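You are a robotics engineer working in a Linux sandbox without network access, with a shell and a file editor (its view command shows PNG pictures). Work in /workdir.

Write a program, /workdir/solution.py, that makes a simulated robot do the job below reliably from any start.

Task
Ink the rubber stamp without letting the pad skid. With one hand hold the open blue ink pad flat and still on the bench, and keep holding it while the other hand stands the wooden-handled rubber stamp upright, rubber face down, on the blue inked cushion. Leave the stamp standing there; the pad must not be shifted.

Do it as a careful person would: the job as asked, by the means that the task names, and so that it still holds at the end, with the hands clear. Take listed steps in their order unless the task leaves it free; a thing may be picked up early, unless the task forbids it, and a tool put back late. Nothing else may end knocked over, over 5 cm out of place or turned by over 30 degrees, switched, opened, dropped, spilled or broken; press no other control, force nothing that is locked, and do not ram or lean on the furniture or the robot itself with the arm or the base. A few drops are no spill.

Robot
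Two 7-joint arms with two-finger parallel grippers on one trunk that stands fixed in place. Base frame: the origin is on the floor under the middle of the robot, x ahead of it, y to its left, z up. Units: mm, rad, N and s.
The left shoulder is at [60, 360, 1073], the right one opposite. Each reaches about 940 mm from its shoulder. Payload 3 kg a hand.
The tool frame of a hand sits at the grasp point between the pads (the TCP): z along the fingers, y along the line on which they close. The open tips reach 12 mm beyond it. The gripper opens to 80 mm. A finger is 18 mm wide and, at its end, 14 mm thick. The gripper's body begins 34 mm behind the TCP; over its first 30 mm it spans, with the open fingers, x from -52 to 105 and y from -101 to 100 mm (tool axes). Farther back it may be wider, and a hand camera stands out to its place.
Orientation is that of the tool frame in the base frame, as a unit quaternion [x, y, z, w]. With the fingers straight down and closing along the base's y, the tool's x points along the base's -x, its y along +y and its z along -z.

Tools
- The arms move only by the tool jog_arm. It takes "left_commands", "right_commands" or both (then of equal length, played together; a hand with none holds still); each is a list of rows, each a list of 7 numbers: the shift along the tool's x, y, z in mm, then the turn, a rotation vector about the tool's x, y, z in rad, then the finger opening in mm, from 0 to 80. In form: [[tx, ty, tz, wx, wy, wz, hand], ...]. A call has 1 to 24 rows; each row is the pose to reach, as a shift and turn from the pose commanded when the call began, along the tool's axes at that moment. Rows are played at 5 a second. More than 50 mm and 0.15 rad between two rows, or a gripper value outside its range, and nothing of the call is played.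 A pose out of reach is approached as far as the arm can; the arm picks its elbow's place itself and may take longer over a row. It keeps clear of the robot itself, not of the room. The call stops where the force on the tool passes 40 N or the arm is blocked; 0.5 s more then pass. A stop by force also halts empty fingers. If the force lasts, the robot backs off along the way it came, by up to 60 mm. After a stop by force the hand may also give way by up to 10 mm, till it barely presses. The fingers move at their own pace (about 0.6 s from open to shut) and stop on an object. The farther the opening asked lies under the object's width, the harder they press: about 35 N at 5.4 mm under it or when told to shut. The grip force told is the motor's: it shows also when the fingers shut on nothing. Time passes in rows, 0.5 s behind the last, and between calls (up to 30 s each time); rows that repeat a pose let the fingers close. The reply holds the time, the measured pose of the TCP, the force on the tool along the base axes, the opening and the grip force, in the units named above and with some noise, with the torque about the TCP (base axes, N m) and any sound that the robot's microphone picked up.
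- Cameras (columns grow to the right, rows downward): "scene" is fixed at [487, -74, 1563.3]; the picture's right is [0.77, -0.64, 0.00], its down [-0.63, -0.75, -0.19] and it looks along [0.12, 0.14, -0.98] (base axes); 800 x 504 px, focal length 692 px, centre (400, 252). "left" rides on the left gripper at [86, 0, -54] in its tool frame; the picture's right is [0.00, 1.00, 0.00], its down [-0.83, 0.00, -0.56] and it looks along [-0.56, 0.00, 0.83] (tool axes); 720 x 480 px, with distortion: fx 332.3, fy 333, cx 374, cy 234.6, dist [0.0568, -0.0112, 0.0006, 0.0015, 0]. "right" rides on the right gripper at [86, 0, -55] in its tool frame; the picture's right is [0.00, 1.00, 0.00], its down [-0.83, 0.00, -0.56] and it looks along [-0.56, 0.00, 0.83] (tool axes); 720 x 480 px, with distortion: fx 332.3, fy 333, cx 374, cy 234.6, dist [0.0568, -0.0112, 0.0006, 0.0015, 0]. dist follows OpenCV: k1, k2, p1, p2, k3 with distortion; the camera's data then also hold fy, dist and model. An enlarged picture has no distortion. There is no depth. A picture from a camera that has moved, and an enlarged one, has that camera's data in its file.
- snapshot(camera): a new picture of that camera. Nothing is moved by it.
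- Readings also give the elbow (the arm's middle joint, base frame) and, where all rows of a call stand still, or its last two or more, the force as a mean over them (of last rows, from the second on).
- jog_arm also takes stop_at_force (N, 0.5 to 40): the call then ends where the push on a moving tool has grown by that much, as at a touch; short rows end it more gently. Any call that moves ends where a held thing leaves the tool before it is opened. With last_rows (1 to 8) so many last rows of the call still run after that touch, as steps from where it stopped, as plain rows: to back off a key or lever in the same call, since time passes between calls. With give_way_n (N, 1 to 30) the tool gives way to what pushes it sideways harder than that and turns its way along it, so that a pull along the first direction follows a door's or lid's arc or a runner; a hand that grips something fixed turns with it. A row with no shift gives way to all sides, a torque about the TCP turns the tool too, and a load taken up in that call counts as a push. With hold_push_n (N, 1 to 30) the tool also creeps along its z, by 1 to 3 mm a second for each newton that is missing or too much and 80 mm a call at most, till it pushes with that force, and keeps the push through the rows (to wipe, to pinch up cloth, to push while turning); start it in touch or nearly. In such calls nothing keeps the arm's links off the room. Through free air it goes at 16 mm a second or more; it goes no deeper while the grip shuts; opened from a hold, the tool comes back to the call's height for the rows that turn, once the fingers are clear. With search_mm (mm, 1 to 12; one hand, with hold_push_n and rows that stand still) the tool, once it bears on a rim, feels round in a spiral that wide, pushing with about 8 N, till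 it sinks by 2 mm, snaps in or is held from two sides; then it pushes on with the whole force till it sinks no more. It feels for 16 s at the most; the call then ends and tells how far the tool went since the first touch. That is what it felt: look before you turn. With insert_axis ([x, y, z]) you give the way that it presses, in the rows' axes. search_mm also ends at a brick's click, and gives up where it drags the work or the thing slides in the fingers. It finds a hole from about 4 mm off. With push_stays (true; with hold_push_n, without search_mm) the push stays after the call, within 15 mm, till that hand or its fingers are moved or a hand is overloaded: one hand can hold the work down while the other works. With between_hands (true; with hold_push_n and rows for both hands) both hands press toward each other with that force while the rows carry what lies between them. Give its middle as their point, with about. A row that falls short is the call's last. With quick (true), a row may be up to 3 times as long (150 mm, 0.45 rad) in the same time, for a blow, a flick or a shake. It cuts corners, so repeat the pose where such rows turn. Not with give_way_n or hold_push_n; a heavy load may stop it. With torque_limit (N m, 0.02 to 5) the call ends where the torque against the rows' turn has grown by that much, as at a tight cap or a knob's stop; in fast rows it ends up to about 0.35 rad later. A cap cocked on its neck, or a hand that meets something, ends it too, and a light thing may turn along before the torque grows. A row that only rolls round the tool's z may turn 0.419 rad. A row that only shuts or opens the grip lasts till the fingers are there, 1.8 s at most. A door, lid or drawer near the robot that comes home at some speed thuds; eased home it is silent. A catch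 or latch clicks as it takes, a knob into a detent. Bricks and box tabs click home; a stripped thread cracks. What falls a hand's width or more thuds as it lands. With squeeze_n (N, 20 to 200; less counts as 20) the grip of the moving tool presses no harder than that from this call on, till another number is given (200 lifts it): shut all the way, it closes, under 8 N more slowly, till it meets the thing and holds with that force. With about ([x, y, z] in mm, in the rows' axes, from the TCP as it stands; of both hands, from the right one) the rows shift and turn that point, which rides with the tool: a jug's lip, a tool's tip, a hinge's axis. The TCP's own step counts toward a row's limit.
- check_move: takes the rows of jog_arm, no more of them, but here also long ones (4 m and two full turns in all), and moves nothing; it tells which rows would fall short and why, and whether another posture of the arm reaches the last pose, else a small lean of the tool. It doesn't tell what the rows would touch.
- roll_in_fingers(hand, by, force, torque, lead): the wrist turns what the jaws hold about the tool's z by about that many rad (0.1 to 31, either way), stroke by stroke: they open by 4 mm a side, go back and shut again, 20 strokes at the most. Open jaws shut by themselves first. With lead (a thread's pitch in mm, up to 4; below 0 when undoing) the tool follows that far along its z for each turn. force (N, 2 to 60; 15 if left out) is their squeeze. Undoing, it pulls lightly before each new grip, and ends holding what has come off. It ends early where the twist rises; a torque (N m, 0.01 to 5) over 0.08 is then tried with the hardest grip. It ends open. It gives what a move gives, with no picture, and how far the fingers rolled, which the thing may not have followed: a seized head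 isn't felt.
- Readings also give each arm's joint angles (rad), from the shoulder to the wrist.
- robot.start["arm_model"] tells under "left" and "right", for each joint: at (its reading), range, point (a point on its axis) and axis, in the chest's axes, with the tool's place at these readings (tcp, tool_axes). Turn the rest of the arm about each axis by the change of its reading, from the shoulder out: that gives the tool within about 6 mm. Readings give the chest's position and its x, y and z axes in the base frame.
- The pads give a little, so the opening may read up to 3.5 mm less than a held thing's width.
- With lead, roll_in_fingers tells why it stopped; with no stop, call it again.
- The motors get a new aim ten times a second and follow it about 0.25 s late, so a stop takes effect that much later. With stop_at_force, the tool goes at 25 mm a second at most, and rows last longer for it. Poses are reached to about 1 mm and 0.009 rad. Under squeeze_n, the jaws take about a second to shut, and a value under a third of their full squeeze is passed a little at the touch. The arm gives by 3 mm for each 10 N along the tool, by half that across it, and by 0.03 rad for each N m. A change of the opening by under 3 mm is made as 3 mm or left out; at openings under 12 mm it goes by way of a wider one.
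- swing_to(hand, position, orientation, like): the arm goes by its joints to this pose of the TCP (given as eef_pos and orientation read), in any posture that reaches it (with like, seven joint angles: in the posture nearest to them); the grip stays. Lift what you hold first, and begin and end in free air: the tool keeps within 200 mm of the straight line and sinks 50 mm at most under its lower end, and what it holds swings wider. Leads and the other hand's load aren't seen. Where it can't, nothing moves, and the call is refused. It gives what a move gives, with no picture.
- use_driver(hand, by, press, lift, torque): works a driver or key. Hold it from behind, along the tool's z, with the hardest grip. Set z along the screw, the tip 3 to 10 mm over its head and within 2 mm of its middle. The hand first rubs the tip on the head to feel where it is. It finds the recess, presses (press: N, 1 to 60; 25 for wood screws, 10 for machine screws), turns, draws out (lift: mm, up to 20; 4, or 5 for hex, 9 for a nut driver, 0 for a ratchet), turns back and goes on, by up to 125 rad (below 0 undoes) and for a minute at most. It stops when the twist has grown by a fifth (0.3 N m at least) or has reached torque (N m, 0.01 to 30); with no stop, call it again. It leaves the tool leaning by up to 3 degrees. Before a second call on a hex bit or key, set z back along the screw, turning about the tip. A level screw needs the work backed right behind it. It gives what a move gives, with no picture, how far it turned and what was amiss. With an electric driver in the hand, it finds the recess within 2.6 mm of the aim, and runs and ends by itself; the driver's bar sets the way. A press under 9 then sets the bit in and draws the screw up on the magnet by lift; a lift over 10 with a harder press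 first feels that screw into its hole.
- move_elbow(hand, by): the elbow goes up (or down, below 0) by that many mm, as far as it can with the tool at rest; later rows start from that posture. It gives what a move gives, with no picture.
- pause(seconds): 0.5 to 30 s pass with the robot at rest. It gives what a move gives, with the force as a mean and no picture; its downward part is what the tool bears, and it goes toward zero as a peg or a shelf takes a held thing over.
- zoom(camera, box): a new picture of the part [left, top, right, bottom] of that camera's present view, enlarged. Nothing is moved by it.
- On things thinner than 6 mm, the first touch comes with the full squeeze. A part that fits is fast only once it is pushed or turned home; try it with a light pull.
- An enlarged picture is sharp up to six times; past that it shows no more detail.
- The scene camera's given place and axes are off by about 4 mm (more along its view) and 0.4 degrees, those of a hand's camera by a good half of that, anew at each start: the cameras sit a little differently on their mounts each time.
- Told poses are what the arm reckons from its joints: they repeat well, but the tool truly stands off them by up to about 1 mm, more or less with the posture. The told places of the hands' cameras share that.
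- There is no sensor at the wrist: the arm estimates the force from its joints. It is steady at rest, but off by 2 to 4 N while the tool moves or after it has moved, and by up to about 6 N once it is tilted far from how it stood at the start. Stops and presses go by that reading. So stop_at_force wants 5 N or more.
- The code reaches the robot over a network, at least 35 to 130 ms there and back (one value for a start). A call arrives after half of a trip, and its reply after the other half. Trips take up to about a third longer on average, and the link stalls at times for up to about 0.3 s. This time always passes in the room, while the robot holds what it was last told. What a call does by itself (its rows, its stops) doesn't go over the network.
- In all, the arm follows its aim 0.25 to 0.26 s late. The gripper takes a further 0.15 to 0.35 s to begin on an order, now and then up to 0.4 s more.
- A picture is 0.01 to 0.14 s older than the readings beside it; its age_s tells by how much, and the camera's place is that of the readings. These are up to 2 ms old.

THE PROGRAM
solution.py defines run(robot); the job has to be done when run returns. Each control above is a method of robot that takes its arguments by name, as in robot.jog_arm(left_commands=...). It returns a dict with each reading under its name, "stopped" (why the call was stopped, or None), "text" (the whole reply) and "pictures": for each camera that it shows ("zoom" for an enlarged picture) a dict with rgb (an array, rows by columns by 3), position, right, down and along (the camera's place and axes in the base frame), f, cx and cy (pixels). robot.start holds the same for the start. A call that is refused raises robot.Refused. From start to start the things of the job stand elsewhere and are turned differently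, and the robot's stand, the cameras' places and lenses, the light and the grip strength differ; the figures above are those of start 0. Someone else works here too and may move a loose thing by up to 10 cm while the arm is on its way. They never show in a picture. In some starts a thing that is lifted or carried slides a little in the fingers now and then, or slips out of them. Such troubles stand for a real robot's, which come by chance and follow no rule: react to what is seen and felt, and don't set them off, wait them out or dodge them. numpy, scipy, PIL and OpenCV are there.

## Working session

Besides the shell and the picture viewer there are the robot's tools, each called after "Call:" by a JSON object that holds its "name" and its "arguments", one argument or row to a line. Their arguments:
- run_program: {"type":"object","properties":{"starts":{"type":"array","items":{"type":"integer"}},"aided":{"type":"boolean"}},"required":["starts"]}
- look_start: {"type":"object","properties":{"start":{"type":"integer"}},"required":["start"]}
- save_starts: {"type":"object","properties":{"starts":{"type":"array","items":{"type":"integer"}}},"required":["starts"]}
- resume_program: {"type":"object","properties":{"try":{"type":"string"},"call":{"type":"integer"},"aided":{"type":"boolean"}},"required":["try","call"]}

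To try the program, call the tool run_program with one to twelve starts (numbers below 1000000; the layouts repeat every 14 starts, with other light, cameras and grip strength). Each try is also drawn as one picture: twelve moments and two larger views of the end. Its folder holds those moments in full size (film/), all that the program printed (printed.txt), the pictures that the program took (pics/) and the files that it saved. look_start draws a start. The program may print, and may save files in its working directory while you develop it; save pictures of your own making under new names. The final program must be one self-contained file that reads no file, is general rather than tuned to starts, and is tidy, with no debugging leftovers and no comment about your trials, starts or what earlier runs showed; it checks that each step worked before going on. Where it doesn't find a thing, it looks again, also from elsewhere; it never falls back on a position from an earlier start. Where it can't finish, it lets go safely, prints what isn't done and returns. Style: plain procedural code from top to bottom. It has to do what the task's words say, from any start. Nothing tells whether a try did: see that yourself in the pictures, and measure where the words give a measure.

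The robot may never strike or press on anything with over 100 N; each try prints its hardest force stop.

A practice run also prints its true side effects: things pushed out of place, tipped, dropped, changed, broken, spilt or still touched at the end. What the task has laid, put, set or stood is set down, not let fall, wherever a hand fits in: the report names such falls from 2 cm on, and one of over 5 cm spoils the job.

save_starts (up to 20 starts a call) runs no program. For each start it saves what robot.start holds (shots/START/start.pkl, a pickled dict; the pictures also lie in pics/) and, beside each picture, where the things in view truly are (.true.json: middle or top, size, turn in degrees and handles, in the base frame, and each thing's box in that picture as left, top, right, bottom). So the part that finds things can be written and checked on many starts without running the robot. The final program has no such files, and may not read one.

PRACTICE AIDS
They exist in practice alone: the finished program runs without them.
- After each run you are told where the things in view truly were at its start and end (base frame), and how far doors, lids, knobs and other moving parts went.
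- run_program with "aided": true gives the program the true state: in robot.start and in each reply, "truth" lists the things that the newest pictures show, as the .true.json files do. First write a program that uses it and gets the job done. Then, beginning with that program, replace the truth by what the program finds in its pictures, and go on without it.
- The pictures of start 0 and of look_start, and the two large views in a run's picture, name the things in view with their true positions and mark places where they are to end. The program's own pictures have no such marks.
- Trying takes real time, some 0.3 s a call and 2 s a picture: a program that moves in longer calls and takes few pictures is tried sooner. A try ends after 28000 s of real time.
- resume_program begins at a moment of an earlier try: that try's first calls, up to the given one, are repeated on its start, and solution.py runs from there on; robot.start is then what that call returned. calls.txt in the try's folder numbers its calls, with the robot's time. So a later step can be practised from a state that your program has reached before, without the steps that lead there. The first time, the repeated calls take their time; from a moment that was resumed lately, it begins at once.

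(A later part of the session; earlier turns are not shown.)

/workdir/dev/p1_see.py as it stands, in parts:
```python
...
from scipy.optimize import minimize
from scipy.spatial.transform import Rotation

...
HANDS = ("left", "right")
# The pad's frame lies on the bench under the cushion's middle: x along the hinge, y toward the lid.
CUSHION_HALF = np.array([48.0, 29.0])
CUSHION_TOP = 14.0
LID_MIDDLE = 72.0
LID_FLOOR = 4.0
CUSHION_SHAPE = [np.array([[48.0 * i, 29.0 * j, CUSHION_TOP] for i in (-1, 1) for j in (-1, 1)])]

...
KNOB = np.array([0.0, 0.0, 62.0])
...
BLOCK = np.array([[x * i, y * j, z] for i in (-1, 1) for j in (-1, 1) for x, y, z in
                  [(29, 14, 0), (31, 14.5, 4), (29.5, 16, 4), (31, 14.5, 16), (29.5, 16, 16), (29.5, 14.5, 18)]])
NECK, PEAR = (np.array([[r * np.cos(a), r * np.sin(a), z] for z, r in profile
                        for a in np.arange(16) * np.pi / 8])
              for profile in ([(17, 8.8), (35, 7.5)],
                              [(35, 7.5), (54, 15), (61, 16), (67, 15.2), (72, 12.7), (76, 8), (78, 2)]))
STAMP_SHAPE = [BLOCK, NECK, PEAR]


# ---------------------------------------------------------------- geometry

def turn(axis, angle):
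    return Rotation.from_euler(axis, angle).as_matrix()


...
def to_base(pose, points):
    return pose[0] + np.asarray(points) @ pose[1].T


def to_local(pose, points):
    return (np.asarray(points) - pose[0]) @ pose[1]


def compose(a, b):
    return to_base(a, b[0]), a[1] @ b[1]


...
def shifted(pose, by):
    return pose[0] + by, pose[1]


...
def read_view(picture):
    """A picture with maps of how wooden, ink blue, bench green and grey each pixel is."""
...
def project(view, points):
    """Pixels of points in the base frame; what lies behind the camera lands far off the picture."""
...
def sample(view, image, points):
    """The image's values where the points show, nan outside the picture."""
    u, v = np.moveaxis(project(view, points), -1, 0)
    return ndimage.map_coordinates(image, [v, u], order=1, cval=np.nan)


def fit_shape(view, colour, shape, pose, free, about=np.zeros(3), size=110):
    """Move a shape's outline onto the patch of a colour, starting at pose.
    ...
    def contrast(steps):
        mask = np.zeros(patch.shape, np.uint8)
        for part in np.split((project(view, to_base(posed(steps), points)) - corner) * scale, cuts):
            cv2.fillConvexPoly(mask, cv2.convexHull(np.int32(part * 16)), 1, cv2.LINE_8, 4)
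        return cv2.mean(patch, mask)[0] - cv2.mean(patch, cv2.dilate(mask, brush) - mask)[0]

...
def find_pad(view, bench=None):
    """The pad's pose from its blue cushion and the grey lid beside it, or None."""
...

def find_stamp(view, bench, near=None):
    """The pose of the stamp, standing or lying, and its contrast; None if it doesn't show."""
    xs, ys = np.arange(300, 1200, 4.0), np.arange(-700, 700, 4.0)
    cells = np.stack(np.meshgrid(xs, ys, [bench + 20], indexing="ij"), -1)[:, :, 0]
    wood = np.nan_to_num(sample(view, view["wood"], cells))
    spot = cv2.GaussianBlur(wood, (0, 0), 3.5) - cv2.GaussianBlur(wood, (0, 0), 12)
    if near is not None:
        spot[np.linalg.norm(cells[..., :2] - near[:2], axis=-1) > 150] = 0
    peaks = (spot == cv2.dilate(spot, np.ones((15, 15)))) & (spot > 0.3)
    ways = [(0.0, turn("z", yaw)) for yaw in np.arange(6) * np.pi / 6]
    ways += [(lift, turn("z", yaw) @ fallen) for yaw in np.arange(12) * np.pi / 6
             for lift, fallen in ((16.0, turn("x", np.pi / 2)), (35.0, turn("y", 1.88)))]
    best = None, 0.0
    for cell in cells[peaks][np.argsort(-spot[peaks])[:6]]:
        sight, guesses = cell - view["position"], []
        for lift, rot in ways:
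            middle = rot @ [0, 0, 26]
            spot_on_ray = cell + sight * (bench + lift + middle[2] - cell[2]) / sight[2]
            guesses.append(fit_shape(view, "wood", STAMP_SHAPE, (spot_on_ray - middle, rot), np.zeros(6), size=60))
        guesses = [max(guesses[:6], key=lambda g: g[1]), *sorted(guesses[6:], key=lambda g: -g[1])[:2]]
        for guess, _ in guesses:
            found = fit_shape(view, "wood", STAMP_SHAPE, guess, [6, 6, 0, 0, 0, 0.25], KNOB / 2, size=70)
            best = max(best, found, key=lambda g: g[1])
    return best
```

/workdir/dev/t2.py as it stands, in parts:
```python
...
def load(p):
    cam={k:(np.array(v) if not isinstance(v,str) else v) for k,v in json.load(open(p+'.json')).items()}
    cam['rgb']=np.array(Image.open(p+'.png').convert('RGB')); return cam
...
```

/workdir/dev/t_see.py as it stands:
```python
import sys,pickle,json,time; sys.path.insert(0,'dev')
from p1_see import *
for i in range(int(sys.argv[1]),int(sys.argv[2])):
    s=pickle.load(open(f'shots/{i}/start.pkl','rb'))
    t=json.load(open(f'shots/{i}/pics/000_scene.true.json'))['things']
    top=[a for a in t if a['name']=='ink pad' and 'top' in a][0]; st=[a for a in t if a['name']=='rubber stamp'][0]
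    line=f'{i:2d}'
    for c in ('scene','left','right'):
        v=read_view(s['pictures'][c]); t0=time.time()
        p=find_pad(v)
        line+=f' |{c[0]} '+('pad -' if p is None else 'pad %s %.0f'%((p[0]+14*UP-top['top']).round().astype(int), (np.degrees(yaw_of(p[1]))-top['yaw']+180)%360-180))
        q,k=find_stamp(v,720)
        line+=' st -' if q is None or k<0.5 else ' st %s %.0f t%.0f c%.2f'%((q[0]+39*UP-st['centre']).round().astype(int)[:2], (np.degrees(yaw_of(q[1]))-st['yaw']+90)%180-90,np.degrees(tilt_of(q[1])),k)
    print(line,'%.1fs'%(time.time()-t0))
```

```bash
cd /workdir; python3 - <<'EOF'
import re
s=open('dev/p1_see.py').read()
s=s.replace("CUSHION_HALF = np.array([48.0, 29.0])","CUSHION_HALF = np.array([51.0, 32.0])")
s=s.replace("CUSHION_SHAPE = [np.array([[48.0 * i, 29.0 * j, CUSHION_TOP] for i in (-1, 1) for j in (-1, 1)])]","CUSHION_SHAPE = [np.array([[*CUSHION_HALF * (i, j), CUSHION_TOP] for i in (-1, 1) for j in (-1, 1)])]")
s=s[:s.index("def find_stamp(")]
s+='''def grid(heights):
    """Points over the whole reach of the arms, by x, y and height."""
    return np.stack(np.meshgrid(GRID_X, GRID_Y, heights, indexing="ij"), -1)


def grid_value(table, points):
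    points = np.asarray(points)
    index = [(points[..., 0] - GRID_X[0]) / CELL, (points[..., 1] - GRID_Y[0]) / CELL]
    return ndimage.map_coordinates(table, np.reshape(index, (2, -1)), order=1).reshape(points.shape[:-1])


def map_bench(views, bench):
    """For each cell of the grid, how far it lies inside the green bench top."""
    cells = grid([bench])[:, :, 0]
    green = np.any([sample(view, view["green"], cells) > 0.9 for view in views], 0)
    labels, count = ndimage.label(ndimage.binary_opening(green, np.ones((5, 5))))
    top = np.zeros(green.shape, np.uint8)
    if count:
        largest = labels == 1 + np.argmax(np.bincount(labels.ravel())[1:])
        cv2.fillConvexPoly(top, cv2.convexHull(cv2.findNonZero(np.uint8(largest))), 1)
    return CELL * (ndimage.distance_transform_edt(top) - ndimage.distance_transform_edt(1 - top))


def find_stamp(view, bench, inside):
    """The best match for the stamp on the bench, standing or lying: its pose and contrast."""
    cells = grid([bench + 15])[:, :, 0]
    wood = np.nan_to_num(sample(view, view["wood"], cells)) * (inside > 0)
    spot = ndimage.gaussian_filter(wood, 13 / CELL) - ndimage.gaussian_filter(wood, 45 / CELL)
    peaks = (spot == ndimage.maximum_filter(spot, 11)) & (spot > 0.25)
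    standing = [(0.0, turn("z", yaw)) for yaw in np.arange(6) * np.pi / 6]
    lying = [[(lift, turn("z", yaw) @ fallen) for yaw in np.arange(12) * np.pi / 6]
             for lift, fallen in ((16.0, turn("x", np.pi / 2)), (30.0, turn("y", 1.84)))]
    best = None, 0.0
    for cell in cells[peaks][np.argsort(-spot[peaks])[:6]]:
        sight = cell - view["position"]
        for ways in (standing, *lying):
            guesses = []
            for lift, rot in ways:
                middle = rot @ [0, 0, 26]
                place = cell + sight * (bench + lift + middle[2] - cell[2]) / sight[2] - middle
                guesses.append(fit_shape(view, "wood", STAMP_SHAPE, (place, rot), np.zeros(6), size=60))
            guess = max(guesses, key=lambda match: match[1])[0]
            match = fit_shape(view, "wood", STAMP_SHAPE, guess, [6, 6, 0, 0, 0, 0.25], KNOB / 2, size=70)
            best = max(best, match, key=lambda match: match[1])
    return best

'''
s=s.replace('''STAMP_SHAPE = [BLOCK, NECK, PEAR]
''','''STAMP_SHAPE = [BLOCK, NECK, PEAR]

CELL = 5.0
GRID_X, GRID_Y = np.arange(300, 1200, CELL), np.arange(-750, 750, CELL)
''')
open('dev/p1_see.py','w').write(s)
s=open('dev/t_see.py').read()
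s=s.replace("    for c in ('scene'","    inside=map_bench([read_view(p) for p in s['pictures'].values()],720); line+=' edge %d'%GRID_X[np.argmax(inside[:,150]>0)]\n    for c in ('scene'").replace("find_stamp(v,720)","find_stamp(v,720,inside)")
open('dev/t_see.py','w').write(s)
EOF
python3 dev/t_see.py 0 30 > /tmp/a.txt & python3 dev/t_see.py 30 60 > /tmp/b.txt; wait; cat /tmp/a.txt /tmp/b.txt | awk 'NR<=30 || NR==53'
```

```text
 0 edge 565 |s pad [ 2  4 -7] 0 st [2 3] -1 t0 c0.91 |l pad [ 3 -5 -9] 0 st [-1  1] 2 t0 c0.80 |r pad [ 5  3 -6] 0 st [106 201] 73 t90 c0.63 0.5s
 1 edge 665 |s pad [  0   3 -17] -0 st [-1  6] -1 t0 c0.91 |l pad [ 5 -5 -6] 1 st [-1  2] 0 t0 c0.86 |r pad [ 7  4 -9] -0 st [-13 -37] 0 t105 c0.59 0.6s
 2 edge 610 |s pad [ -6   8 -10] -1 st [-4 10] -1 t0 c0.90 |l pad [ 1 -5 -4] -1 st [ 0 -2] 3 t0 c0.86 |r pad - st [-5 -8] -12 t0 c0.73 0.6s
 3 edge 605 |s pad [-10   0  -7] -0 st [-10   2] 2 t0 c0.91 |l pad [  2 -12  -9] -0 st [-4 -5] 1 t0 c0.79 |r pad [  3  -1 -11] 0 st [ -4 -10] 4 t0 c0.88 0.6s
 4 edge 565 |s pad [ 1 -1 -5] -0 st [0 1] -0 t0 c0.90 |l pad [ 0 -2 -4] -0 st [-3 -1] -4 t0 c0.83 |r pad [-2  0  1] -0 st [380  51] -28 t90 c0.53 0.3s
 5 edge 615 |s pad [  1  -5 -15] -1 st [ 0 -3] -1 t0 c0.92 |l pad - st [ 1 -1] -1 t0 c0.89 |r pad [ 4  5 -8] -1 st - 0.5s
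 6 edge 615 |s pad [  0   5 -20] -0 st [4 3] -1 t0 c0.93 |l pad - st [ 3 -3] 7 t0 c0.87 |r pad [ 2  2 -2] 0 st [246  73] 28 t90 c0.55 0.4s
 7 edge 610 |s pad [ -4  -5 -14] -0 st [-5 -2] -0 t0 c0.93 |l pad [  7 -13 -17] -0 st [-2 -2] -1 t0 c0.86 |r pad [ 0  8 -2] 0 st [255 -81] 50 t105 c0.52 0.7s
 8 edge 665 |s pad [ 3 -2 -6] 0 st [ 2 -1] 0 t0 c0.92 |l pad [  6  -9 -10] -0 st [0 0] 3 t0 c0.89 |r pad [ 5  0 -6] 0 st [ 0 -4] 4 t0 c0.86 0.7s
 9 edge 615 |s pad [  0   0 -16] 1 st [-1 -3] -2 t0 c0.92 |l pad [  5 -10  -4] 0 st [ 1 -3] 4 t0 c0.91 |r pad [ 3  0 -4] 0 st [2 1] -4 t0 c0.76 0.6s
10 edge 555 |s pad [ -3   3 -17] 0 st [-2  1] 1 t0 c0.91 |l pad [ 0 -3  0] 1 st [ 0 -3] 2 t0 c0.91 |r pad [ 5  5 -5] 0 st [292  84] 50 t90 c0.55 0.7s
11 edge 565 |s pad [-1  0  6] -0 st [-1  3] 1 t0 c0.92 |l pad - st [-2  0] -3 t0 c0.89 |r pad [ 4  1 -4] -0 st [ 197 -132] 59 t90 c0.50 0.7s
12 edge 565 |s pad [-1  0 -3] 1 st [-4  3] -2 t0 c0.85 |l pad [ 29 -24 -22] 2 st [3 1] -1 t0 c0.92 |r pad [ 8  3 -9] 1 st - 0.5s
13 edge 660 |s pad [  7   4 -11] 1 st [4 6] 4 t0 c0.90 |l pad [  3  -8 -12] 1 st [-5  2] -4 t0 c0.82 |r pad - st - 0.3s
14 edge 560 |s pad [ -1  13 -21] 0 st [-6  7] -2 t0 c0.91 |l pad [ 13 -16 -23] -2 st [-1 -1] -3 t0 c0.86 |r pad - st [ 0 -5] 2 t0 c0.80 0.5s
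15 edge 665 |s pad [ -4  -7 -14] -0 st [-4 -6] 0 t0 c0.87 |l pad - st - |r pad [ 4  3 -4] -0 st [241  53] 16 t105 c0.51 0.5s
16 edge 610 |s pad [  3   9 -11] 0 st [-1  7] -2 t0 c0.89 |l pad [  5 -10 -10] -0 st [-2 -2] 4 t0 c0.87 |r pad [ 3  4 -4] -0 st - 0.6s
17 edge 615 |s pad [ 3 -1 -6] 0 st [2 1] 1 t0 c0.91 |l pad [ 3 -8 -9] -0 st [ 0 -1] -1 t0 c0.82 |r pad [ 5  1 -4] 0 st [1 0] -1 t0 c0.90 0.6s
18 edge 565 |s pad [  0  -2 -14] 0 st [0 1] -1 t0 c0.91 |l pad - st [-1 -2] -5 t0 c0.87 |r pad [ 3  2 -4] -0 st [227  71] -49 t90 c0.56 0.6s
19 edge 610 |s pad [-8  4  0] 1 st [-9  5] -2 t0 c0.91 |l pad [ 2  0 -1] 1 st [2 0] 3 t0 c0.87 |r pad [ 4  4 -1] 0 st [268 -55] 28 t105 c0.55 0.4s
20 edge 615 |s pad [-1 -5 -4] 1 st [-4 -2] 1 t0 c0.91 |l pad [ 2 -7 -5] 0 st [ 1 -2] 4 t0 c0.89 |r pad [ 4  1 -4] 0 st [4 3] 2 t0 c0.69 0.6s
21 edge 615 |s pad [ -6  -4 -10] 1 st [-4 -8] -0 t0 c0.88 |l pad [ 1 -5 -6] 0 st [-3 -1] -2 t0 c0.88 |r pad - st [ 216 -542] -2 t105 c0.51 0.4s
22 edge 665 |s pad [ -4  -2 -15] -0 st [-1  1] 1 t0 c0.90 |l pad [ 8 -9 -7] 0 st [ 0 -1] 3 t0 c0.86 |r pad [ 5  2 -8] 0 st [-3 -2] 4 t0 c0.84 0.6s
23 edge 615 |s pad [ 7 -3 -8] 0 st [6 0] -1 t0 c0.93 |l pad [ 2 -9 -1] 0 st [ 0 -3] 2 t0 c0.93 |r pad [ 2  0 -8] 0 st [408 113] 28 t90 c0.52 0.7s
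24 edge 560 |s pad [-5 -7  1] 0 st [-7 -7] 0 t0 c0.89 |l pad [ 8 -4 -4] 0 st [5 0] 5 t0 c0.83 |r pad [ 1  3 -3] -0 st [0 2] -4 t0 c0.62 0.6s
25 edge 565 |s pad [ 2 -7 -4] -1 st [ 3 -5] 4 t0 c0.89 |l pad [-3  0  1] -0 st [-1 -1] -6 t0 c0.74 |r pad [-1 -1  0] -0 st [468  92] 53 t90 c0.60 0.6s
26 edge 565 |s pad [  3 -11  -5] 0 st [ 3 -8] 0 t0 c0.82 |l pad [ 10  -7 -11] 1 st [ 3 -1] -3 t0 c0.89 |r pad [ 4 -2 -4] 0 st [1 1] 5 t0 c0.64 0.6s
27 edge 660 |s pad [ -8  -1 -12] -0 st [-7  1] -1 t0 c0.93 |l pad [  2 -11  -5] 0 st [-1 -4] -3 t0 c0.90 |r pad [ 7  2 -7] 1 st - 0.6s
28 edge 560 |s pad [ -2   2 -15] 1 st [-5  1] -2 t0 c0.90 |l pad [ 1 -7 -7] 0 st [-3 -3] 2 t0 c0.85 |r pad [ 2  1 -2] 0 st [122 264] -67 t90 c0.59 0.6s
29 edge 665 |s pad [ -1  -6 -14] -1 st [-1 -6] -1 t0 c0.93 |l pad - st [-1 -2] -4 t0 c0.87 |r pad [  6   4 -10] -0 st - 0.5s
52 edge 565 |s pad [  4   1 -11] 0 st [5 0] 1 t0 c0.91 |l pad [ 7 -6 -9] 0 st [ 1 -2] 6 t0 c0.88 |r pad [ 5  7 -8] 0 st [403 179] 12 t90 c0.51 0.6s
```

```bash
cd /workdir; sed -i 's/CUSHION_HALF = np.array(\[51.0, 32.0\])/CUSHION_HALF = np.array([50.6, 31.5])/' dev/p1_see.py
cat > dev/p2_arm.py <<'EOF'

# ---------------------------------------------------------------- the arms' shape and reach

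FINGERS_DOWN = np.diag([-1.0, 1.0, -1.0])
YAW_FROM = {"left": np.radians(-245), "right": np.radians(-115)}

# Balls (x, y, z, radius) that wrap a hand, in its tool frame.
HAND_BALLS = np.array(
    [[0, 0, 0, 19], [0, 0, -24, 24]]
    + [[0, y, z, 29] for y in (-78, -47, -16, 16, 47, 78) for z in (-57, -84)]
    + [[-38, 0, -62, 28], [95, 0, -65, 25], [58, 0, -82, 16]]
    + [[0, y, -120, 28] for y in (-72, -45, 45, 72)]
    + [[0, 0, z, 50] for z in (-125, -165, -205, -240)], float)
OPEN_BALLS = np.array([[0, y * side, z, 16] for side in (-1, 1) for y, z in ((42, 2), (48, -22))], float)
ARM_RADII = np.array([58, 62, 58, 55, 55, 62, 70, 70, 70], float)


def tool_rot(yaw, pitch):
    """Fingers down, turned by yaw; a positive pitch leans the hand back over its camera."""
    return Rotation.from_euler("ZY", np.stack(np.broadcast_arrays(yaw, -pitch), -1)).as_matrix() @ FINGERS_DOWN


def tool_angles(hand, rot):
    """Yaw, -pitch and roll of a tool; the yaw is counted within the span that this wrist can turn."""
    angles = Rotation.from_matrix(rot @ FINGERS_DOWN).as_euler("ZYX")
    angles[..., 0] = YAW_FROM[hand] + (angles[..., 0] - YAW_FROM[hand]) % (2 * np.pi)
    return angles


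def between(hand, start, end, shares):
    """Poses on the straight way from start to end, turning the way round that the wrist can."""
    shares = np.asarray(shares, float)[:, None]
    first, last = tool_angles(hand, start[1]), tool_angles(hand, end[1])
    rots = Rotation.from_euler("ZYX", first + shares * (last - first)).as_matrix() @ FINGERS_DOWN
    return start[0] + shares * (end[0] - start[0]), rots


def read_arm(start, hand):
    model = {key: np.array(value, float) for key, value in start["arm_model"][hand].items()}
    chest, axes = np.array(start["chest position"]), np.array(start["chest axes"])
    return dict(hand=hand, at=model["at"], range=model["range"], axis=model["axis"] @ axes,
                point=chest + model["point"] @ axes, tcp=chest + model["tcp"] @ axes,
                tool=(model["tool_axes"] @ axes).T)


def forward(arm, joints):
    """For rows of joint angles: the tool's positions and rotations, and each joint's point and axis."""
    rot, shift = np.tile(np.eye(3), (len(joints), 1, 1)), np.zeros((len(joints), 3))
    points, axes = [], []
    for point, axis, change in zip(arm["point"], arm["axis"], (joints - arm["at"]).T):
        points.append(rot @ point + shift)
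        axes.append(rot @ axis)
        rot = rot @ Rotation.from_rotvec(change[:, None] * axis).as_matrix()
        shift = points[-1] - rot @ point
    return rot @ arm["tcp"] + shift, rot @ arm["tool"], np.stack(points, 1), np.stack(axes, 1)


def solve_arm(arm, positions, rots):
    """Joint angles for tool poses, and a cost that grows near the arm's limits (inf: out of reach)."""
    low, high = arm["range"].T + [[0.12], [-0.12]]
    low[3] = 0.62
    sight = positions - arm["point"][0]
    bearing = np.arctan2(sight[:, 1], sight[:, 0])
    joints = np.tile([0, 0.8, 0, 1.6, 0, 0.7, 0], (len(positions), 1))
    joints[:, 0] = bearing * np.sign(arm["axis"][0, 2])
    joints[:, 6] = (tool_angles(arm["hand"], rots)[:, 0] - bearing) * np.sign(-arm["axis"][0, 2])
    for _ in range(22):
        joints = joints.clip(low, high)
        position, rot, points, axes = forward(arm, joints)
        error = np.hstack([(positions - position) / 300,
                           Rotation.from_matrix(rots @ rot.transpose(0, 2, 1)).as_rotvec()])
        rates = np.concatenate([np.cross(axes, position[:, None] - points) / 300, axes], 2)
        pull = (rates @ error[..., None])[..., 0]
        rates[((joints <= low) & (pull < 0)) | ((joints >= high) & (pull > 0))] = 0
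        step = (rates @ np.linalg.solve(rates.transpose(0, 2, 1) @ rates + 0.003 * np.eye(6), error[..., None]))[..., 0]
        joints = joints + step / np.maximum(1, np.abs(step).max(1, keepdims=True) / 0.4)
    joints = joints.clip(low, high)
    room = np.minimum(joints - low, high - joints)
    cost = 25 * ((0.35 - room).clip(0) / 0.35).sum(1) + 3 * np.abs(joints[:, 2])
    return joints, np.where(np.linalg.norm(error, axis=1) < 0.006, cost, np.inf)


def arm_balls(arm, joints, is_open=False):
    """Balls that wrap the hand, wrist and forearm at rows of joint angles."""
    position, rot, points, axes = forward(arm, joints)
    hand = np.vstack([HAND_BALLS, OPEN_BALLS]) if is_open else HAND_BALLS
    elbow, wrist, side = points[:, 3], points[:, 4], axes[:, 5]
    back = axes[:, 4] * np.sign(np.sum(axes[:, 4] * (elbow - wrist), 1, keepdims=True))
    links = [(wrist + position - 207 * rot[:, :, 2]) / 2, wrist, wrist + 65 * side,
             *(wrist + 60 * side + length * back for length in (70, 140)),
             *(wrist + length * back for length in (210, 280)), (wrist + 300 * back + elbow) / 2, elbow]
    centres = np.hstack([position[:, None] + hand[:, :3] @ rot.transpose(0, 2, 1), np.stack(links, 1)])
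    radii = np.broadcast_to(np.concatenate([hand[:, 3], ARM_RADII]), centres.shape[:2])
    return np.dstack([centres, radii])


def gaps(these, those):
    """The least distance between each set of balls in these and each set in those."""
    flat = those.reshape(-1, 4)
    return np.array([(cdist(balls[:, :3], flat[:, :3]) - balls[:, 3:] - flat[:, 3]).min(0)
                     .reshape(len(those), -1).min(1) for balls in these])


def stamp_balls(stamp):
    spots = [[-18, 0, 9], [0, 0, 9], [18, 0, 9], [0, 0, 36], KNOB]
    return np.column_stack([to_base(stamp, spots), [21, 18, 21, 12, 17]])[None]


def map_clutter(views, arms, readings, bench, inside, pad, stamp):
    """Points where other things may stand: no camera sees the bench or the floor through them."""
    heights = np.arange(12, 260, 16.0)
    cells = grid(bench + heights)[::2, ::2]
    robot = np.vstack([arm_balls(arms[hand], np.array([readings[hand + "_joint angles"]]), True)[0]
                       for hand in HANDS])
    taken, free = np.zeros(cells.shape[:3], bool), np.zeros(cells.shape[:3], bool)
    for view in views:
        hidden = np.zeros(view["green"].shape, np.float32)
        for ball, pixel in zip(robot, project(view, robot[:, :3])):
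            depth = (ball[:3] - view["position"]) @ view["along"]
            if depth > 1.5 * ball[3] + 20:
                cv2.circle(hidden, np.int32(pixel), int(1.3 * ball[3] * view["f"] / depth), 1, -1)
        sight = cells - view["position"]
        landing = cells + sight * (bench - cells[..., 2:]) / sight[..., 2:].clip(None, -1)
        shows = sample(view, hidden, cells) < 0.5
        green = sample(view, cv2.erode(view["green"], np.ones((2, 2))), cells) > 0.3
        floor = (grid_value(inside, landing) < 10) & (landing[..., 0] < cells[..., 0])
        free |= shows & (green | floor & (sample(view, view["wood"], cells) > 0.5))
        taken |= shows & ~green
    taken &= ~free & (inside[::2, ::2, None] > 20)
    taken &= np.any(np.abs(to_local(pad, cells)[..., :2] - [0, LID_MIDDLE / 2]) > [75, 92], -1)
    taken &= np.linalg.norm(cells[..., :2] - to_base(stamp, KNOB / 2)[:2], axis=-1) > 60
    for level in np.flatnonzero(heights > 85):
        taken[..., level] &= ndimage.binary_dilation(
            ndimage.binary_erosion(taken[..., level - 1] & taken[..., level], np.ones((5, 5))), np.ones((5, 5)))
    return cells[taken]

EOF
cat > dev/build.sh <<'EOF'
cd /workdir; cat dev/p1_see.py dev/p2_arm.py dev/p3_plan.py dev/p4_run.py > dev/sol.py 2>/dev/null
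EOF
sed -i 's/^from scipy.spatial.transform import Rotation/from scipy.spatial import cKDTree\nfrom scipy.spatial.distance import cdist\nfrom scipy.spatial.transform import Rotation/' dev/p1_see.py
sh dev/build.sh
cat > dev/t3.py <<'EOF'
import sys,pickle,json,time; sys.path.insert(0,'dev')
from sol import *
from PIL import Image
M=np.zeros((1008,1600,3),np.uint8)
for k,i in enumerate([12,4,9,11]):
    s=pickle.load(open(f'shots/{i}/start.pkl','rb'))
    arms={h:read_arm(s,h) for h in HANDS}; views=[read_view(s['pictures'][c]) for c in ('scene','left','right')]
    v=views[0]; im=v['rgb'].copy()
    for h in HANDS:
        q=np.array([s[h+'_joint angles']]); B=arm_balls(arms[h],q,True)[0]
        for b,p in zip(B,project(v,B[:,:3])):
            cv2.circle(im,np.int32(p),int(b[3]*v['f']/((b[:3]-v['position'])@v['along'])),(255,0,0),1)
        t0=time.time(); print(solve_arm(arms[h],np.array([s[h+'_eef_pos']]),tool_rot(np.zeros(1),np.zeros(1))),q,time.time()-t0)
    inside=map_bench(views,720); pad=find_pad(v); st,_=find_stamp(v,720,inside)
    t0=time.time();C=map_clutter(views,arms,s,720,inside,pad,st); print(len(C),time.time()-t0)
    for c in C[np.argsort(C[:,2])]:
        p=project(v,[c[0],c[1],720]); cv2.circle(im,np.int32(p),2,(255,int(np.clip(255-(c[2]-720)*2,0,255)),int(c[2]-720)),-1)
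    M[(k//2)*504:(k//2+1)*504,(k%2)*800:(k%2+1)*800]=im
Image.fromarray(M).save('pics/a.png')
EOF
python3 dev/t3.py
```

```text
(array([[ 2.71933735e-01, -1.96558491e-01, -2.30944824e-04,
         2.50074639e+00, -1.40330685e-04,  8.37265950e-01,
         2.71967747e-01]]), array([0.00069283])) [[ 0.159 -0.197  0.112  2.501  0.03   0.838  0.248]] 0.005665302276611328
(array([[ 2.68265092e-01,  1.11951392e-02,  1.10070951e-04,
         2.32231312e+00, -2.28232956e-06,  8.08162008e-01,
         2.68127729e-01]]), array([0.00033021])) [[ 1.880e-01  1.200e-02  7.900e-02  2.321e+00 -2.000e-03  8.080e-01
   2.690e-01]] 0.004861116409301758
11663 0.2396693229675293
(array([[ 3.00144473e-01, -1.26854822e-01,  3.37436799e-05,
         2.57432984e+00,  7.14907061e-05,  6.93940400e-01,
         3.00302430e-01]]), array([0.53294677])) [[ 0.175 -0.127  0.127  2.574  0.024  0.695  0.281]] 0.004558086395263672
(array([[ 1.21723923e-01,  3.06615733e-02,  7.32200640e-05,
         2.28267824e+00, -6.46135464e-05,  8.28340116e-01,
         1.21442295e-01]]), array([0.00021966])) [[ 9.800e-02  3.100e-02  2.300e-02  2.283e+00 -2.000e-03  8.270e-01
   1.220e-01]] 0.0050203800201416016
2904 0.20838713645935059
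(array([[ 7.11697993e-02,  1.73182941e-01, -8.71819879e-05,
         2.22248552e+00, -1.29276817e-05,  7.45818512e-01,
         7.12382206e-02]]), array([0.00026155])) [[ 0.099  0.173 -0.028  2.224  0.007  0.745  0.065]] 0.005219459533691406
(array([[4.04255304e-01, 1.04887495e-01, 8.55971316e-05, 2.05395068e+00,
        4.30345642e-05, 9.82509473e-01, 4.04066292e-01]]), array([0.00025679])) [[ 0.312  0.105  0.094  2.054 -0.012  0.983  0.414]] 0.005700111389160156
6247 0.22117042541503906
(array([[ 1.05004425e-01, -7.75055014e-03,  6.56364101e-05,
         2.24866080e+00, -9.81632109e-07,  9.00714223e-01,
         1.05268133e-01]]), array([0.00019691])) [[ 0.066 -0.007  0.04   2.248  0.     0.901  0.105]] 0.005307435989379883
(array([[ 2.92317537e-01,  1.34392002e-01, -8.99311153e-06,
         2.25905775e+00,  1.06866353e-04,  7.48065539e-01,
         2.92102042e-01]]), array([2.69793346e-05])) [[ 0.223  0.134  0.068  2.258 -0.014  0.747  0.302]] 0.0053403377532958984
3298 0.21676015853881836
```

View /workdir/pics/a.png

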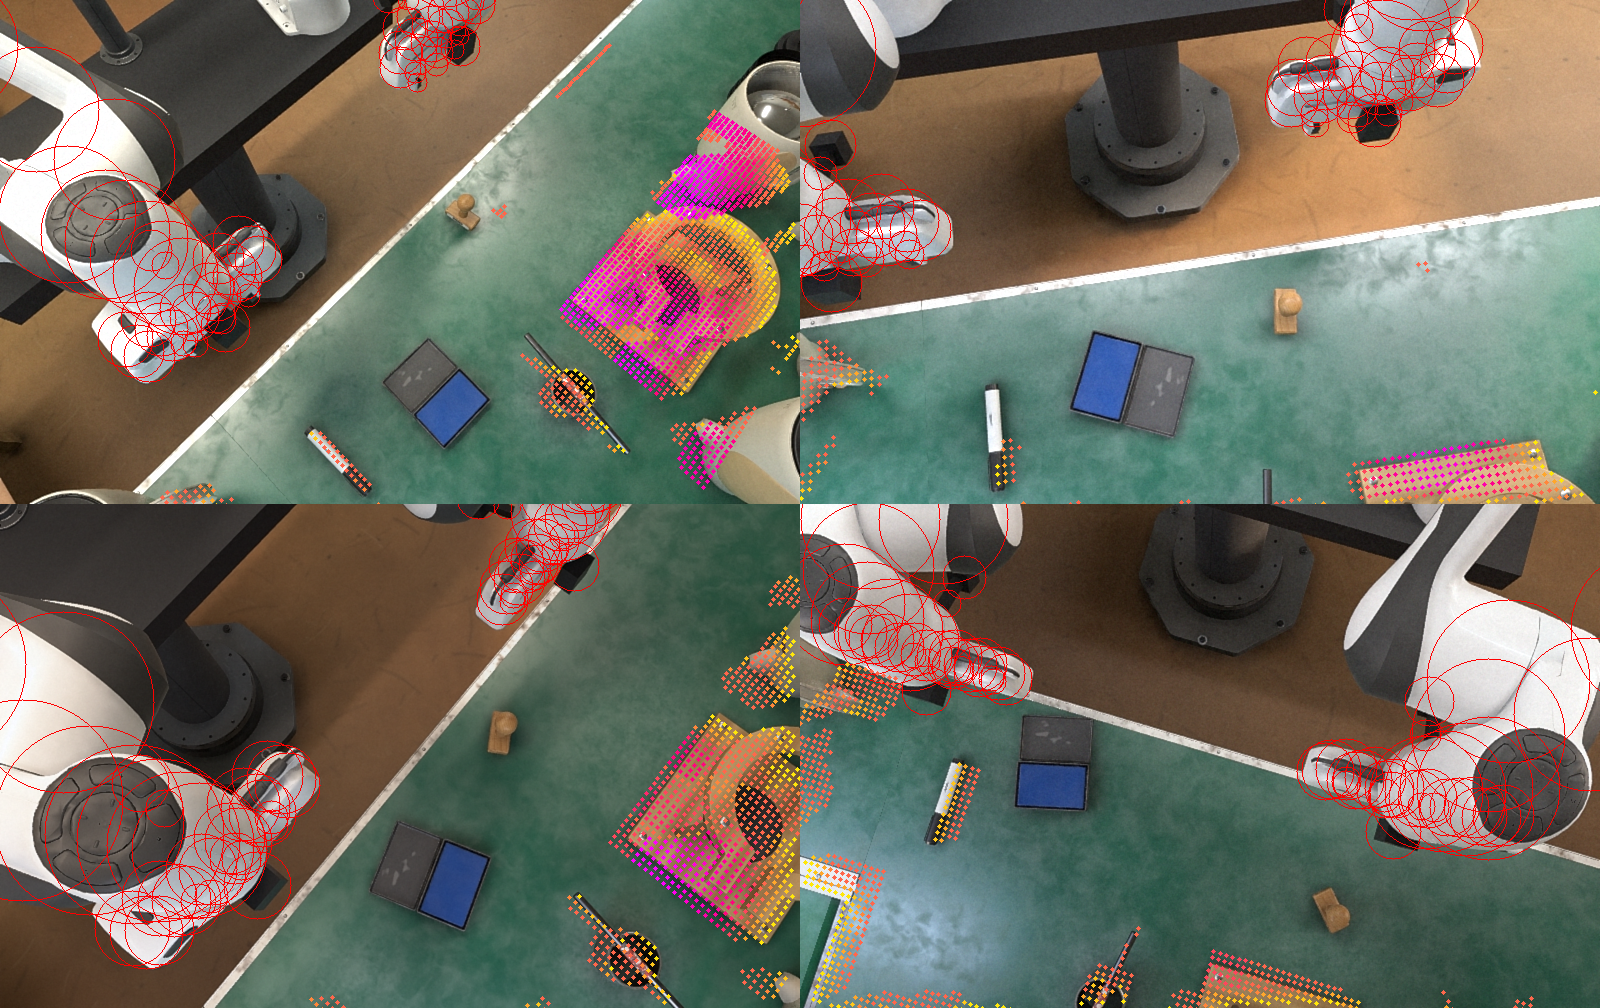

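```bash
cd /workdir; python3 - <<'EOF'
s=open('dev/p2_arm.py').read()
s=s.replace("elbow, wrist, side = points[:, 3], points[:, 4], axes[:, 5]","elbow, wrist, side = points[:, 3], points[:, 4], axes[:, 5] * np.sign(arm[\"axis\"][0, 2])")
s=s.replace("wrist + 65 * side,","wrist + 72 * side,").replace("wrist + 60 * side + length","wrist + 72 * side + length")
s=s.replace("ARM_RADII = np.array([58, 62, 58, 55, 55, 62, 70, 70, 70], float)","ARM_RADII = np.array([58, 62, 60, 56, 56, 68, 70, 72, 75], float)")
s=s.replace('''        green = sample(view, cv2.erode(view["green"], np.ones((2, 2))), cells) > 0.3
''','''        doubt = np.ones((2 * int(0.007 * view["f"]) + 1,) * 2)
        green = sample(view, cv2.erode(view["green"], doubt), cells) > 0.3
''').replace("taken |= shows & ~green","taken |= shows & (sample(view, view[\"green\"], cells) < 0.3)")
open('dev/p2_arm.py','w').write(s)
EOF
cat > dev/p3_plan.py <<'EOF'

# ---------------------------------------------------------------- planning

CARRY_HEIGHT = 30.0
TRAVEL_HEIGHT = 125.0
PARK = {"left": (np.array([470.0, 310.0, 1020.0]), FINGERS_DOWN),
        "right": (np.array([470.0, -310.0, 1020.0]), FINGERS_DOWN)}
HAND_CORNERS = np.array([[x, y * side, z] for side in (-1, 1) for x, y, z in
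                         [(21, 101, -34), (-21, 101, -34), (-53, 21, -44), (100, 14, -48), (114, 14, -67)]], float)


def other(hand):
    return HANDS[hand == "left"]


def judge(job, hand, positions, rots, is_open=False):
    """The cost of each tool pose (reach, limits, other things, the bench) and the arm's balls there."""
    joints, cost = solve_arm(job["arms"][hand], positions, rots)
    balls = arm_balls(job["arms"][hand], joints, is_open)
    room = (job["clutter"].query(balls[..., :3], distance_upper_bound=120)[0] - balls[..., 3]).min(1)
    lowest = (positions[:, 2:] + rots[:, 2] @ HAND_CORNERS.T).min(1) - job["bench"]
    return cost + 1.5 * (30 - room).clip(0) + 6 * (8 - room).clip(0) + np.where(lowest < 20, np.inf, 0), balls


def judge_way(job, hand, poses, is_open=False):
    legs = [between(hand, a, b, np.linspace(0, 1, 7)) for a, b in zip(poses, poses[1:])]
    cost, balls = judge(job, hand, *map(np.concatenate, zip(*legs)), is_open)
    return cost.max(), balls


def gap_cost(gap):
    return np.where(gap < 4, np.inf, 1.2 * (40 - gap).clip(0) + 3 * (18 - gap).clip(0))


def on_cushion(pad):
    return shifted(pad, CUSHION_TOP * UP)


def before_grasp(pick):
    return shifted(pick, 30 * UP - 35 * pick[1][:, 2])


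def list_pairs(job, stamper):
    """The best ways to grasp the stamp and to hold the pad such that both hands fit at the cushion."""
    holder, pad, stamp = other(stamper), job["pad"], job["stamp"]
    circle = np.radians(np.arange(0, 360, 15))

    yaws, leans = (a.ravel() for a in np.meshgrid(circle, np.radians(np.arange(-40, 41, 10))))
    grasp_rots = tool_rot(yaws, leans)
    grasp_places = KNOB - 1.5 * UP - 3 * grasp_rots[:, :, 2]
    grasp_cost, set_balls = judge(job, stamper, to_base(on_cushion(pad), grasp_places), pad[1] @ grasp_rots, True)
    set_yaws = tool_angles(stamper, pad[1] @ grasp_rots)[:, 0]
    ends = [stamp, (stamp[0], stamp[1] @ turn("z", np.pi))]
    pick_costs = []
    for end in ends:
        cost, _ = judge(job, stamper, to_base(end, grasp_places), end[1] @ grasp_rots, True)
        pick_yaws = tool_angles(stamper, end[1] @ grasp_rots)[:, 0]
        pick_costs.append(cost + 4 * np.abs(pick_yaws - set_yaws) + 2 * np.abs(pick_yaws))
    grasp_cost += np.min(pick_costs, 0) + 35 * leans ** 2

    xs, ys, yaws, leans = (a.ravel() for a in np.meshgrid(
        [-28, 0, 28], LID_MIDDLE + np.array([-10, 0, 10]), circle, np.radians([-35, -25, -15, 0, 10, 20])))
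    spots = np.column_stack([xs, ys, LID_FLOOR + 7 * np.abs(np.sin(leans))])
    hold_rots = tool_rot(yaws, leans)
    hold_places = spots - 12 * hold_rots[:, :, 2]
    hold_cost, hold_balls = judge(job, holder, to_base(pad, hold_places), pad[1] @ hold_rots)
    hold_cost += 25 * leans ** 2 + 2 * np.abs(tool_angles(holder, pad[1] @ hold_rots)[:, 0])
    hold_cost += 0.1 * np.hypot(xs, ys - LID_MIDDLE) + 5 * (12 - grid_value(job["inside"], to_base(pad, spots))).clip(0)
    hold_cost += gap_cost(gaps(stamp_balls(on_cushion(pad)), hold_balls)[0])

    grasps, holds = np.flatnonzero(np.isfinite(grasp_cost)), np.flatnonzero(np.isfinite(hold_cost))
    if not len(grasps) or not len(holds):
        return []
    costs = grasp_cost[grasps, None] + hold_cost[holds] + gap_cost(gaps(set_balls[grasps], hold_balls[holds]))
    pairs = []
    for row in np.argsort(costs.min(1))[:8]:
        for column in np.argsort(costs[row])[[0, len(holds) // 100]]:
            i, j = grasps[row], holds[column]
            pairs.append(dict(cost=costs[row, column], stamper=stamper, holder=holder,
                              stamp=ends[np.argmin(pick_costs, 0)[i]], grasp=(grasp_places[i], grasp_rots[i]),
                              hold=(hold_places[j], hold_rots[j])))
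    return [pair for pair in pairs if np.isfinite(pair["cost"])]


def add_ways(job, plan):
    """Choose where the stamp waits beside the pad while the other hand comes, and add the cost of all ways."""
    stamper, holder, pad = plan["stamper"], plan["holder"], job["pad"]
    pick, hold = compose(plan["stamp"], plan["grasp"]), compose(pad, plan["hold"])
    over = shifted(compose(pad, plan["grasp"]), CARRY_HEIGHT * UP)
    parked = judge_way(job, holder, [PARK[holder]] * 2, True)[1][:1]
    fetch_cost, fetch = judge_way(job, stamper, [PARK[stamper], shifted(pick, TRAVEL_HEIGHT * UP),
                                                 before_grasp(pick), pick], True)
    come_cost, come = judge_way(job, holder, [PARK[holder], shifted(hold, TRAVEL_HEIGHT * UP), hold], True)
    holding = judge_way(job, holder, [hold, hold])[1][:1]
    common = plan["cost"] + 0.5 * (fetch_cost + come_cost) + gap_cost(gaps(parked, fetch).min() - 10)
    best = dict(plan, cost=np.inf)
    for angle, distance in ((a, d) for a in np.arange(16) * np.pi / 8 for d in (125, 175)):
        aside = distance * np.array([np.cos(angle), np.sin(angle), 0])
        foot, wait = pad[0] + aside, shifted(over, aside)
        on_pad = np.all(np.abs(to_local(pad, foot)[:2] - [0, LID_MIDDLE / 2]) < [100, 117])
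        if on_pad or grid_value(job["inside"], foot) < 40 or not np.isfinite(common):
            continue
        carry_cost, carry = judge_way(job, stamper, [shifted(pick, CARRY_HEIGHT * UP), wait, over])
        leave_cost, leave = judge_way(job, stamper, [over, shifted(over, 40 * UP), shifted(wait, 90 * UP)], True)
        trail = np.linspace(plan["stamp"][0], foot, 12) + CARRY_HEIGHT * UP
        room = job["clutter"].query(np.vstack([trail, foot + 10 * UP]))[0].min() - 35
        cost = (common + 0.5 * max(carry_cost, leave_cost) + 2 * max(0, 15 - room)
                + 0.04 * (np.linalg.norm(wait[0] - pick[0]) + distance)
                + gap_cost(min(gaps(carry[7:8], come).min() - 15, gaps(parked, carry).min() - 10))
                + 0.5 * gap_cost(min(gaps(holding, carry[7:]).min(), gaps(holding, leave).min())))
        if cost < best["cost"]:
            best = dict(plan, cost=cost, aside=aside)
    return best


def list_plans(job):
    pairs = [pair for hand in HANDS for pair in list_pairs(job, hand)]
    pairs.sort(key=lambda pair: pair["cost"])
    plans = []
    for pair in pairs:
        if len(plans) >= 6 and pair["cost"] > min(plan["cost"] for plan in plans):
            break
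        plans.append(add_ways(job, pair))
    return sorted((plan for plan in plans if np.isfinite(plan["cost"])), key=lambda plan: plan["cost"])

EOF
sh dev/build.sh
cat > dev/t4.py <<'EOF'
import sys,pickle,json,time; sys.path.insert(0,'dev')
from sol import *
def mkjob(i,pad=None,stamp=None):
    s=pickle.load(open(f'shots/{i}/start.pkl','rb'))
    arms={h:read_arm(s,h) for h in HANDS}; views=[read_view(s['pictures'][c]) for c in ('scene','left','right')]
    t=json.load(open(f'shots/{i}/pics/000_scene.true.json'))['things']
    top=[a for a in t if a['name']=='ink pad' and 'top' in a][0]; st=[a for a in t if a['name']=='rubber stamp'][0]
    p=(np.array(top['top'])-14*UP,turn('z',np.radians(top['yaw']))); q=(np.array(st['centre'])-39*UP,turn('z',np.radians(st['yaw'])))
    inside=map_bench(views,720)
    C=map_clutter(views,arms,s,720,inside,p,q)
    return dict(arms=arms,bench=720,inside=inside,pad=pad or p,stamp=stamp or q,clutter=cKDTree(C))
def show(job,P):
    S,H=P['stamper'],P['holder']
    pick=compose(P['stamp'],P['grasp']); st=compose(on_cushion(job['pad']),P['grasp']); ho=compose(job['pad'],P['hold'])
    A=lambda h,p:np.degrees(tool_angles(h,p[1])[:2]*[1,-1]).round().astype(int)
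    cs,bs=judge(job,S,st[0][None],st[1][None],True); ch,bh=judge(job,H,ho[0][None],ho[1][None])
    q=lambda h,p:solve_arm(job['arms'][h],p[0][None],p[1][None])[0][0].round(1)
    room=lambda b:(job['clutter'].query(b[0,:,:3])[0]-b[0,:,3]).min()
    return f"{S[0]} cost {P['cost']:.0f} pick {A(S,pick)} set {A(S,st)} hold {A(H,ho)} at {P['hold'][0][:2].round()} gap {gaps(bs,bh)[0,0]:.0f} room {room(bs):.0f} {room(bh):.0f} aside {P['aside'][:2].round()} q4 {q(S,pick)[3]} {q(S,st)[3]} {q(H,ho)[3]}"
if __name__=='__main__':
  for i in range(int(sys.argv[1]),int(sys.argv[2])):
    job=mkjob(i); t0=time.time(); plans=list_plans(job)
    print(i,len(plans),show(job,plans[0]) if plans else None,'%.1fs'%(time.time()-t0),flush=True)
EOF
export OMP_NUM_THREADS=1 OPENBLAS_NUM_THREADS=1; python3 dev/t4.py 0 7 > /tmp/a.txt & python3 dev/t4.py 7 14 > /tmp/b.txt; wait; cat /tmp/a.txt /tmp/b.txt
```

```text
0 12 r cost 65 pick [-41  30] set [101  30] hold [-64  20] at [27. 86.] gap 31 room 100 123 aside [125.   0.] q4 1.1 1.9 2.0 4.6s
1 10 l cost 106 pick [-161   20] set [-137   20] hold [13 20] at [-29.  76.] gap 22 room 101 163 aside [  0. 125.] q4 1.2 0.7 1.7 4.9s
2 0 None 1.7s
3 8 r cost 132 pick [ 4 30] set [71 30] hold [-94  20] at [-32.  84.] gap 26 room 75 83 aside [  48. -115.] q4 1.7 2.0 0.9 4.2s
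4 13 r cost 92 pick [110  30] set [97 30] hold [-113   20] at [-28.  86.] gap 32 room 29 23 aside [ -48. -115.] q4 1.2 1.7 1.2 5.6s
5 2 l cost 207 pick [-37  30] set [-81  30] hold [39 20] at [-29.  86.] gap 6 room 34 68 aside [-48. 115.] q4 1.8 0.7 1.7 4.1s
6 2 l cost 248 pick [63 20] set [-140   20] hold [-5 20] at [-28.  86.] gap 23 room 41 8 aside [ 48. 115.] q4 0.9 0.6 2.0 2.6s
7 10 l cost 68 pick [-73  30] set [-62  30] hold [103  20] at [30. 86.] gap 32 room 27 69 aside [  0. 125.] q4 2.1 1.8 1.1 3.9s
8 4 r cost 165 pick [10 40] set [81 40] hold [-54  20] at [-1. 86.] gap 22 room 52 52 aside [-115.  -48.] q4 1.0 0.6 0.9 2.7s
9 13 l cost 82 pick [-105   10] set [-118   10] hold [62 20] at [-31.  85.] gap 23 room 83 80 aside [-48. 115.] q4 1.8 0.8 1.7 5.4s
10 0 None 1.6s
11 9 l cost 75 pick [-3 20] set [-121   20] hold [14 20] at [-28.  86.] gap 26 room 84 49 aside [  0. 125.] q4 1.9 1.0 2.2 3.9s
12 0 None 0.8s
13 15 r cost 62 pick [71 20] set [94 20] hold [-56  20] at [28. 86.] gap 31 room 47 157 aside [  -0. -125.] q4 1.1 1.5 1.6 4.8s
```

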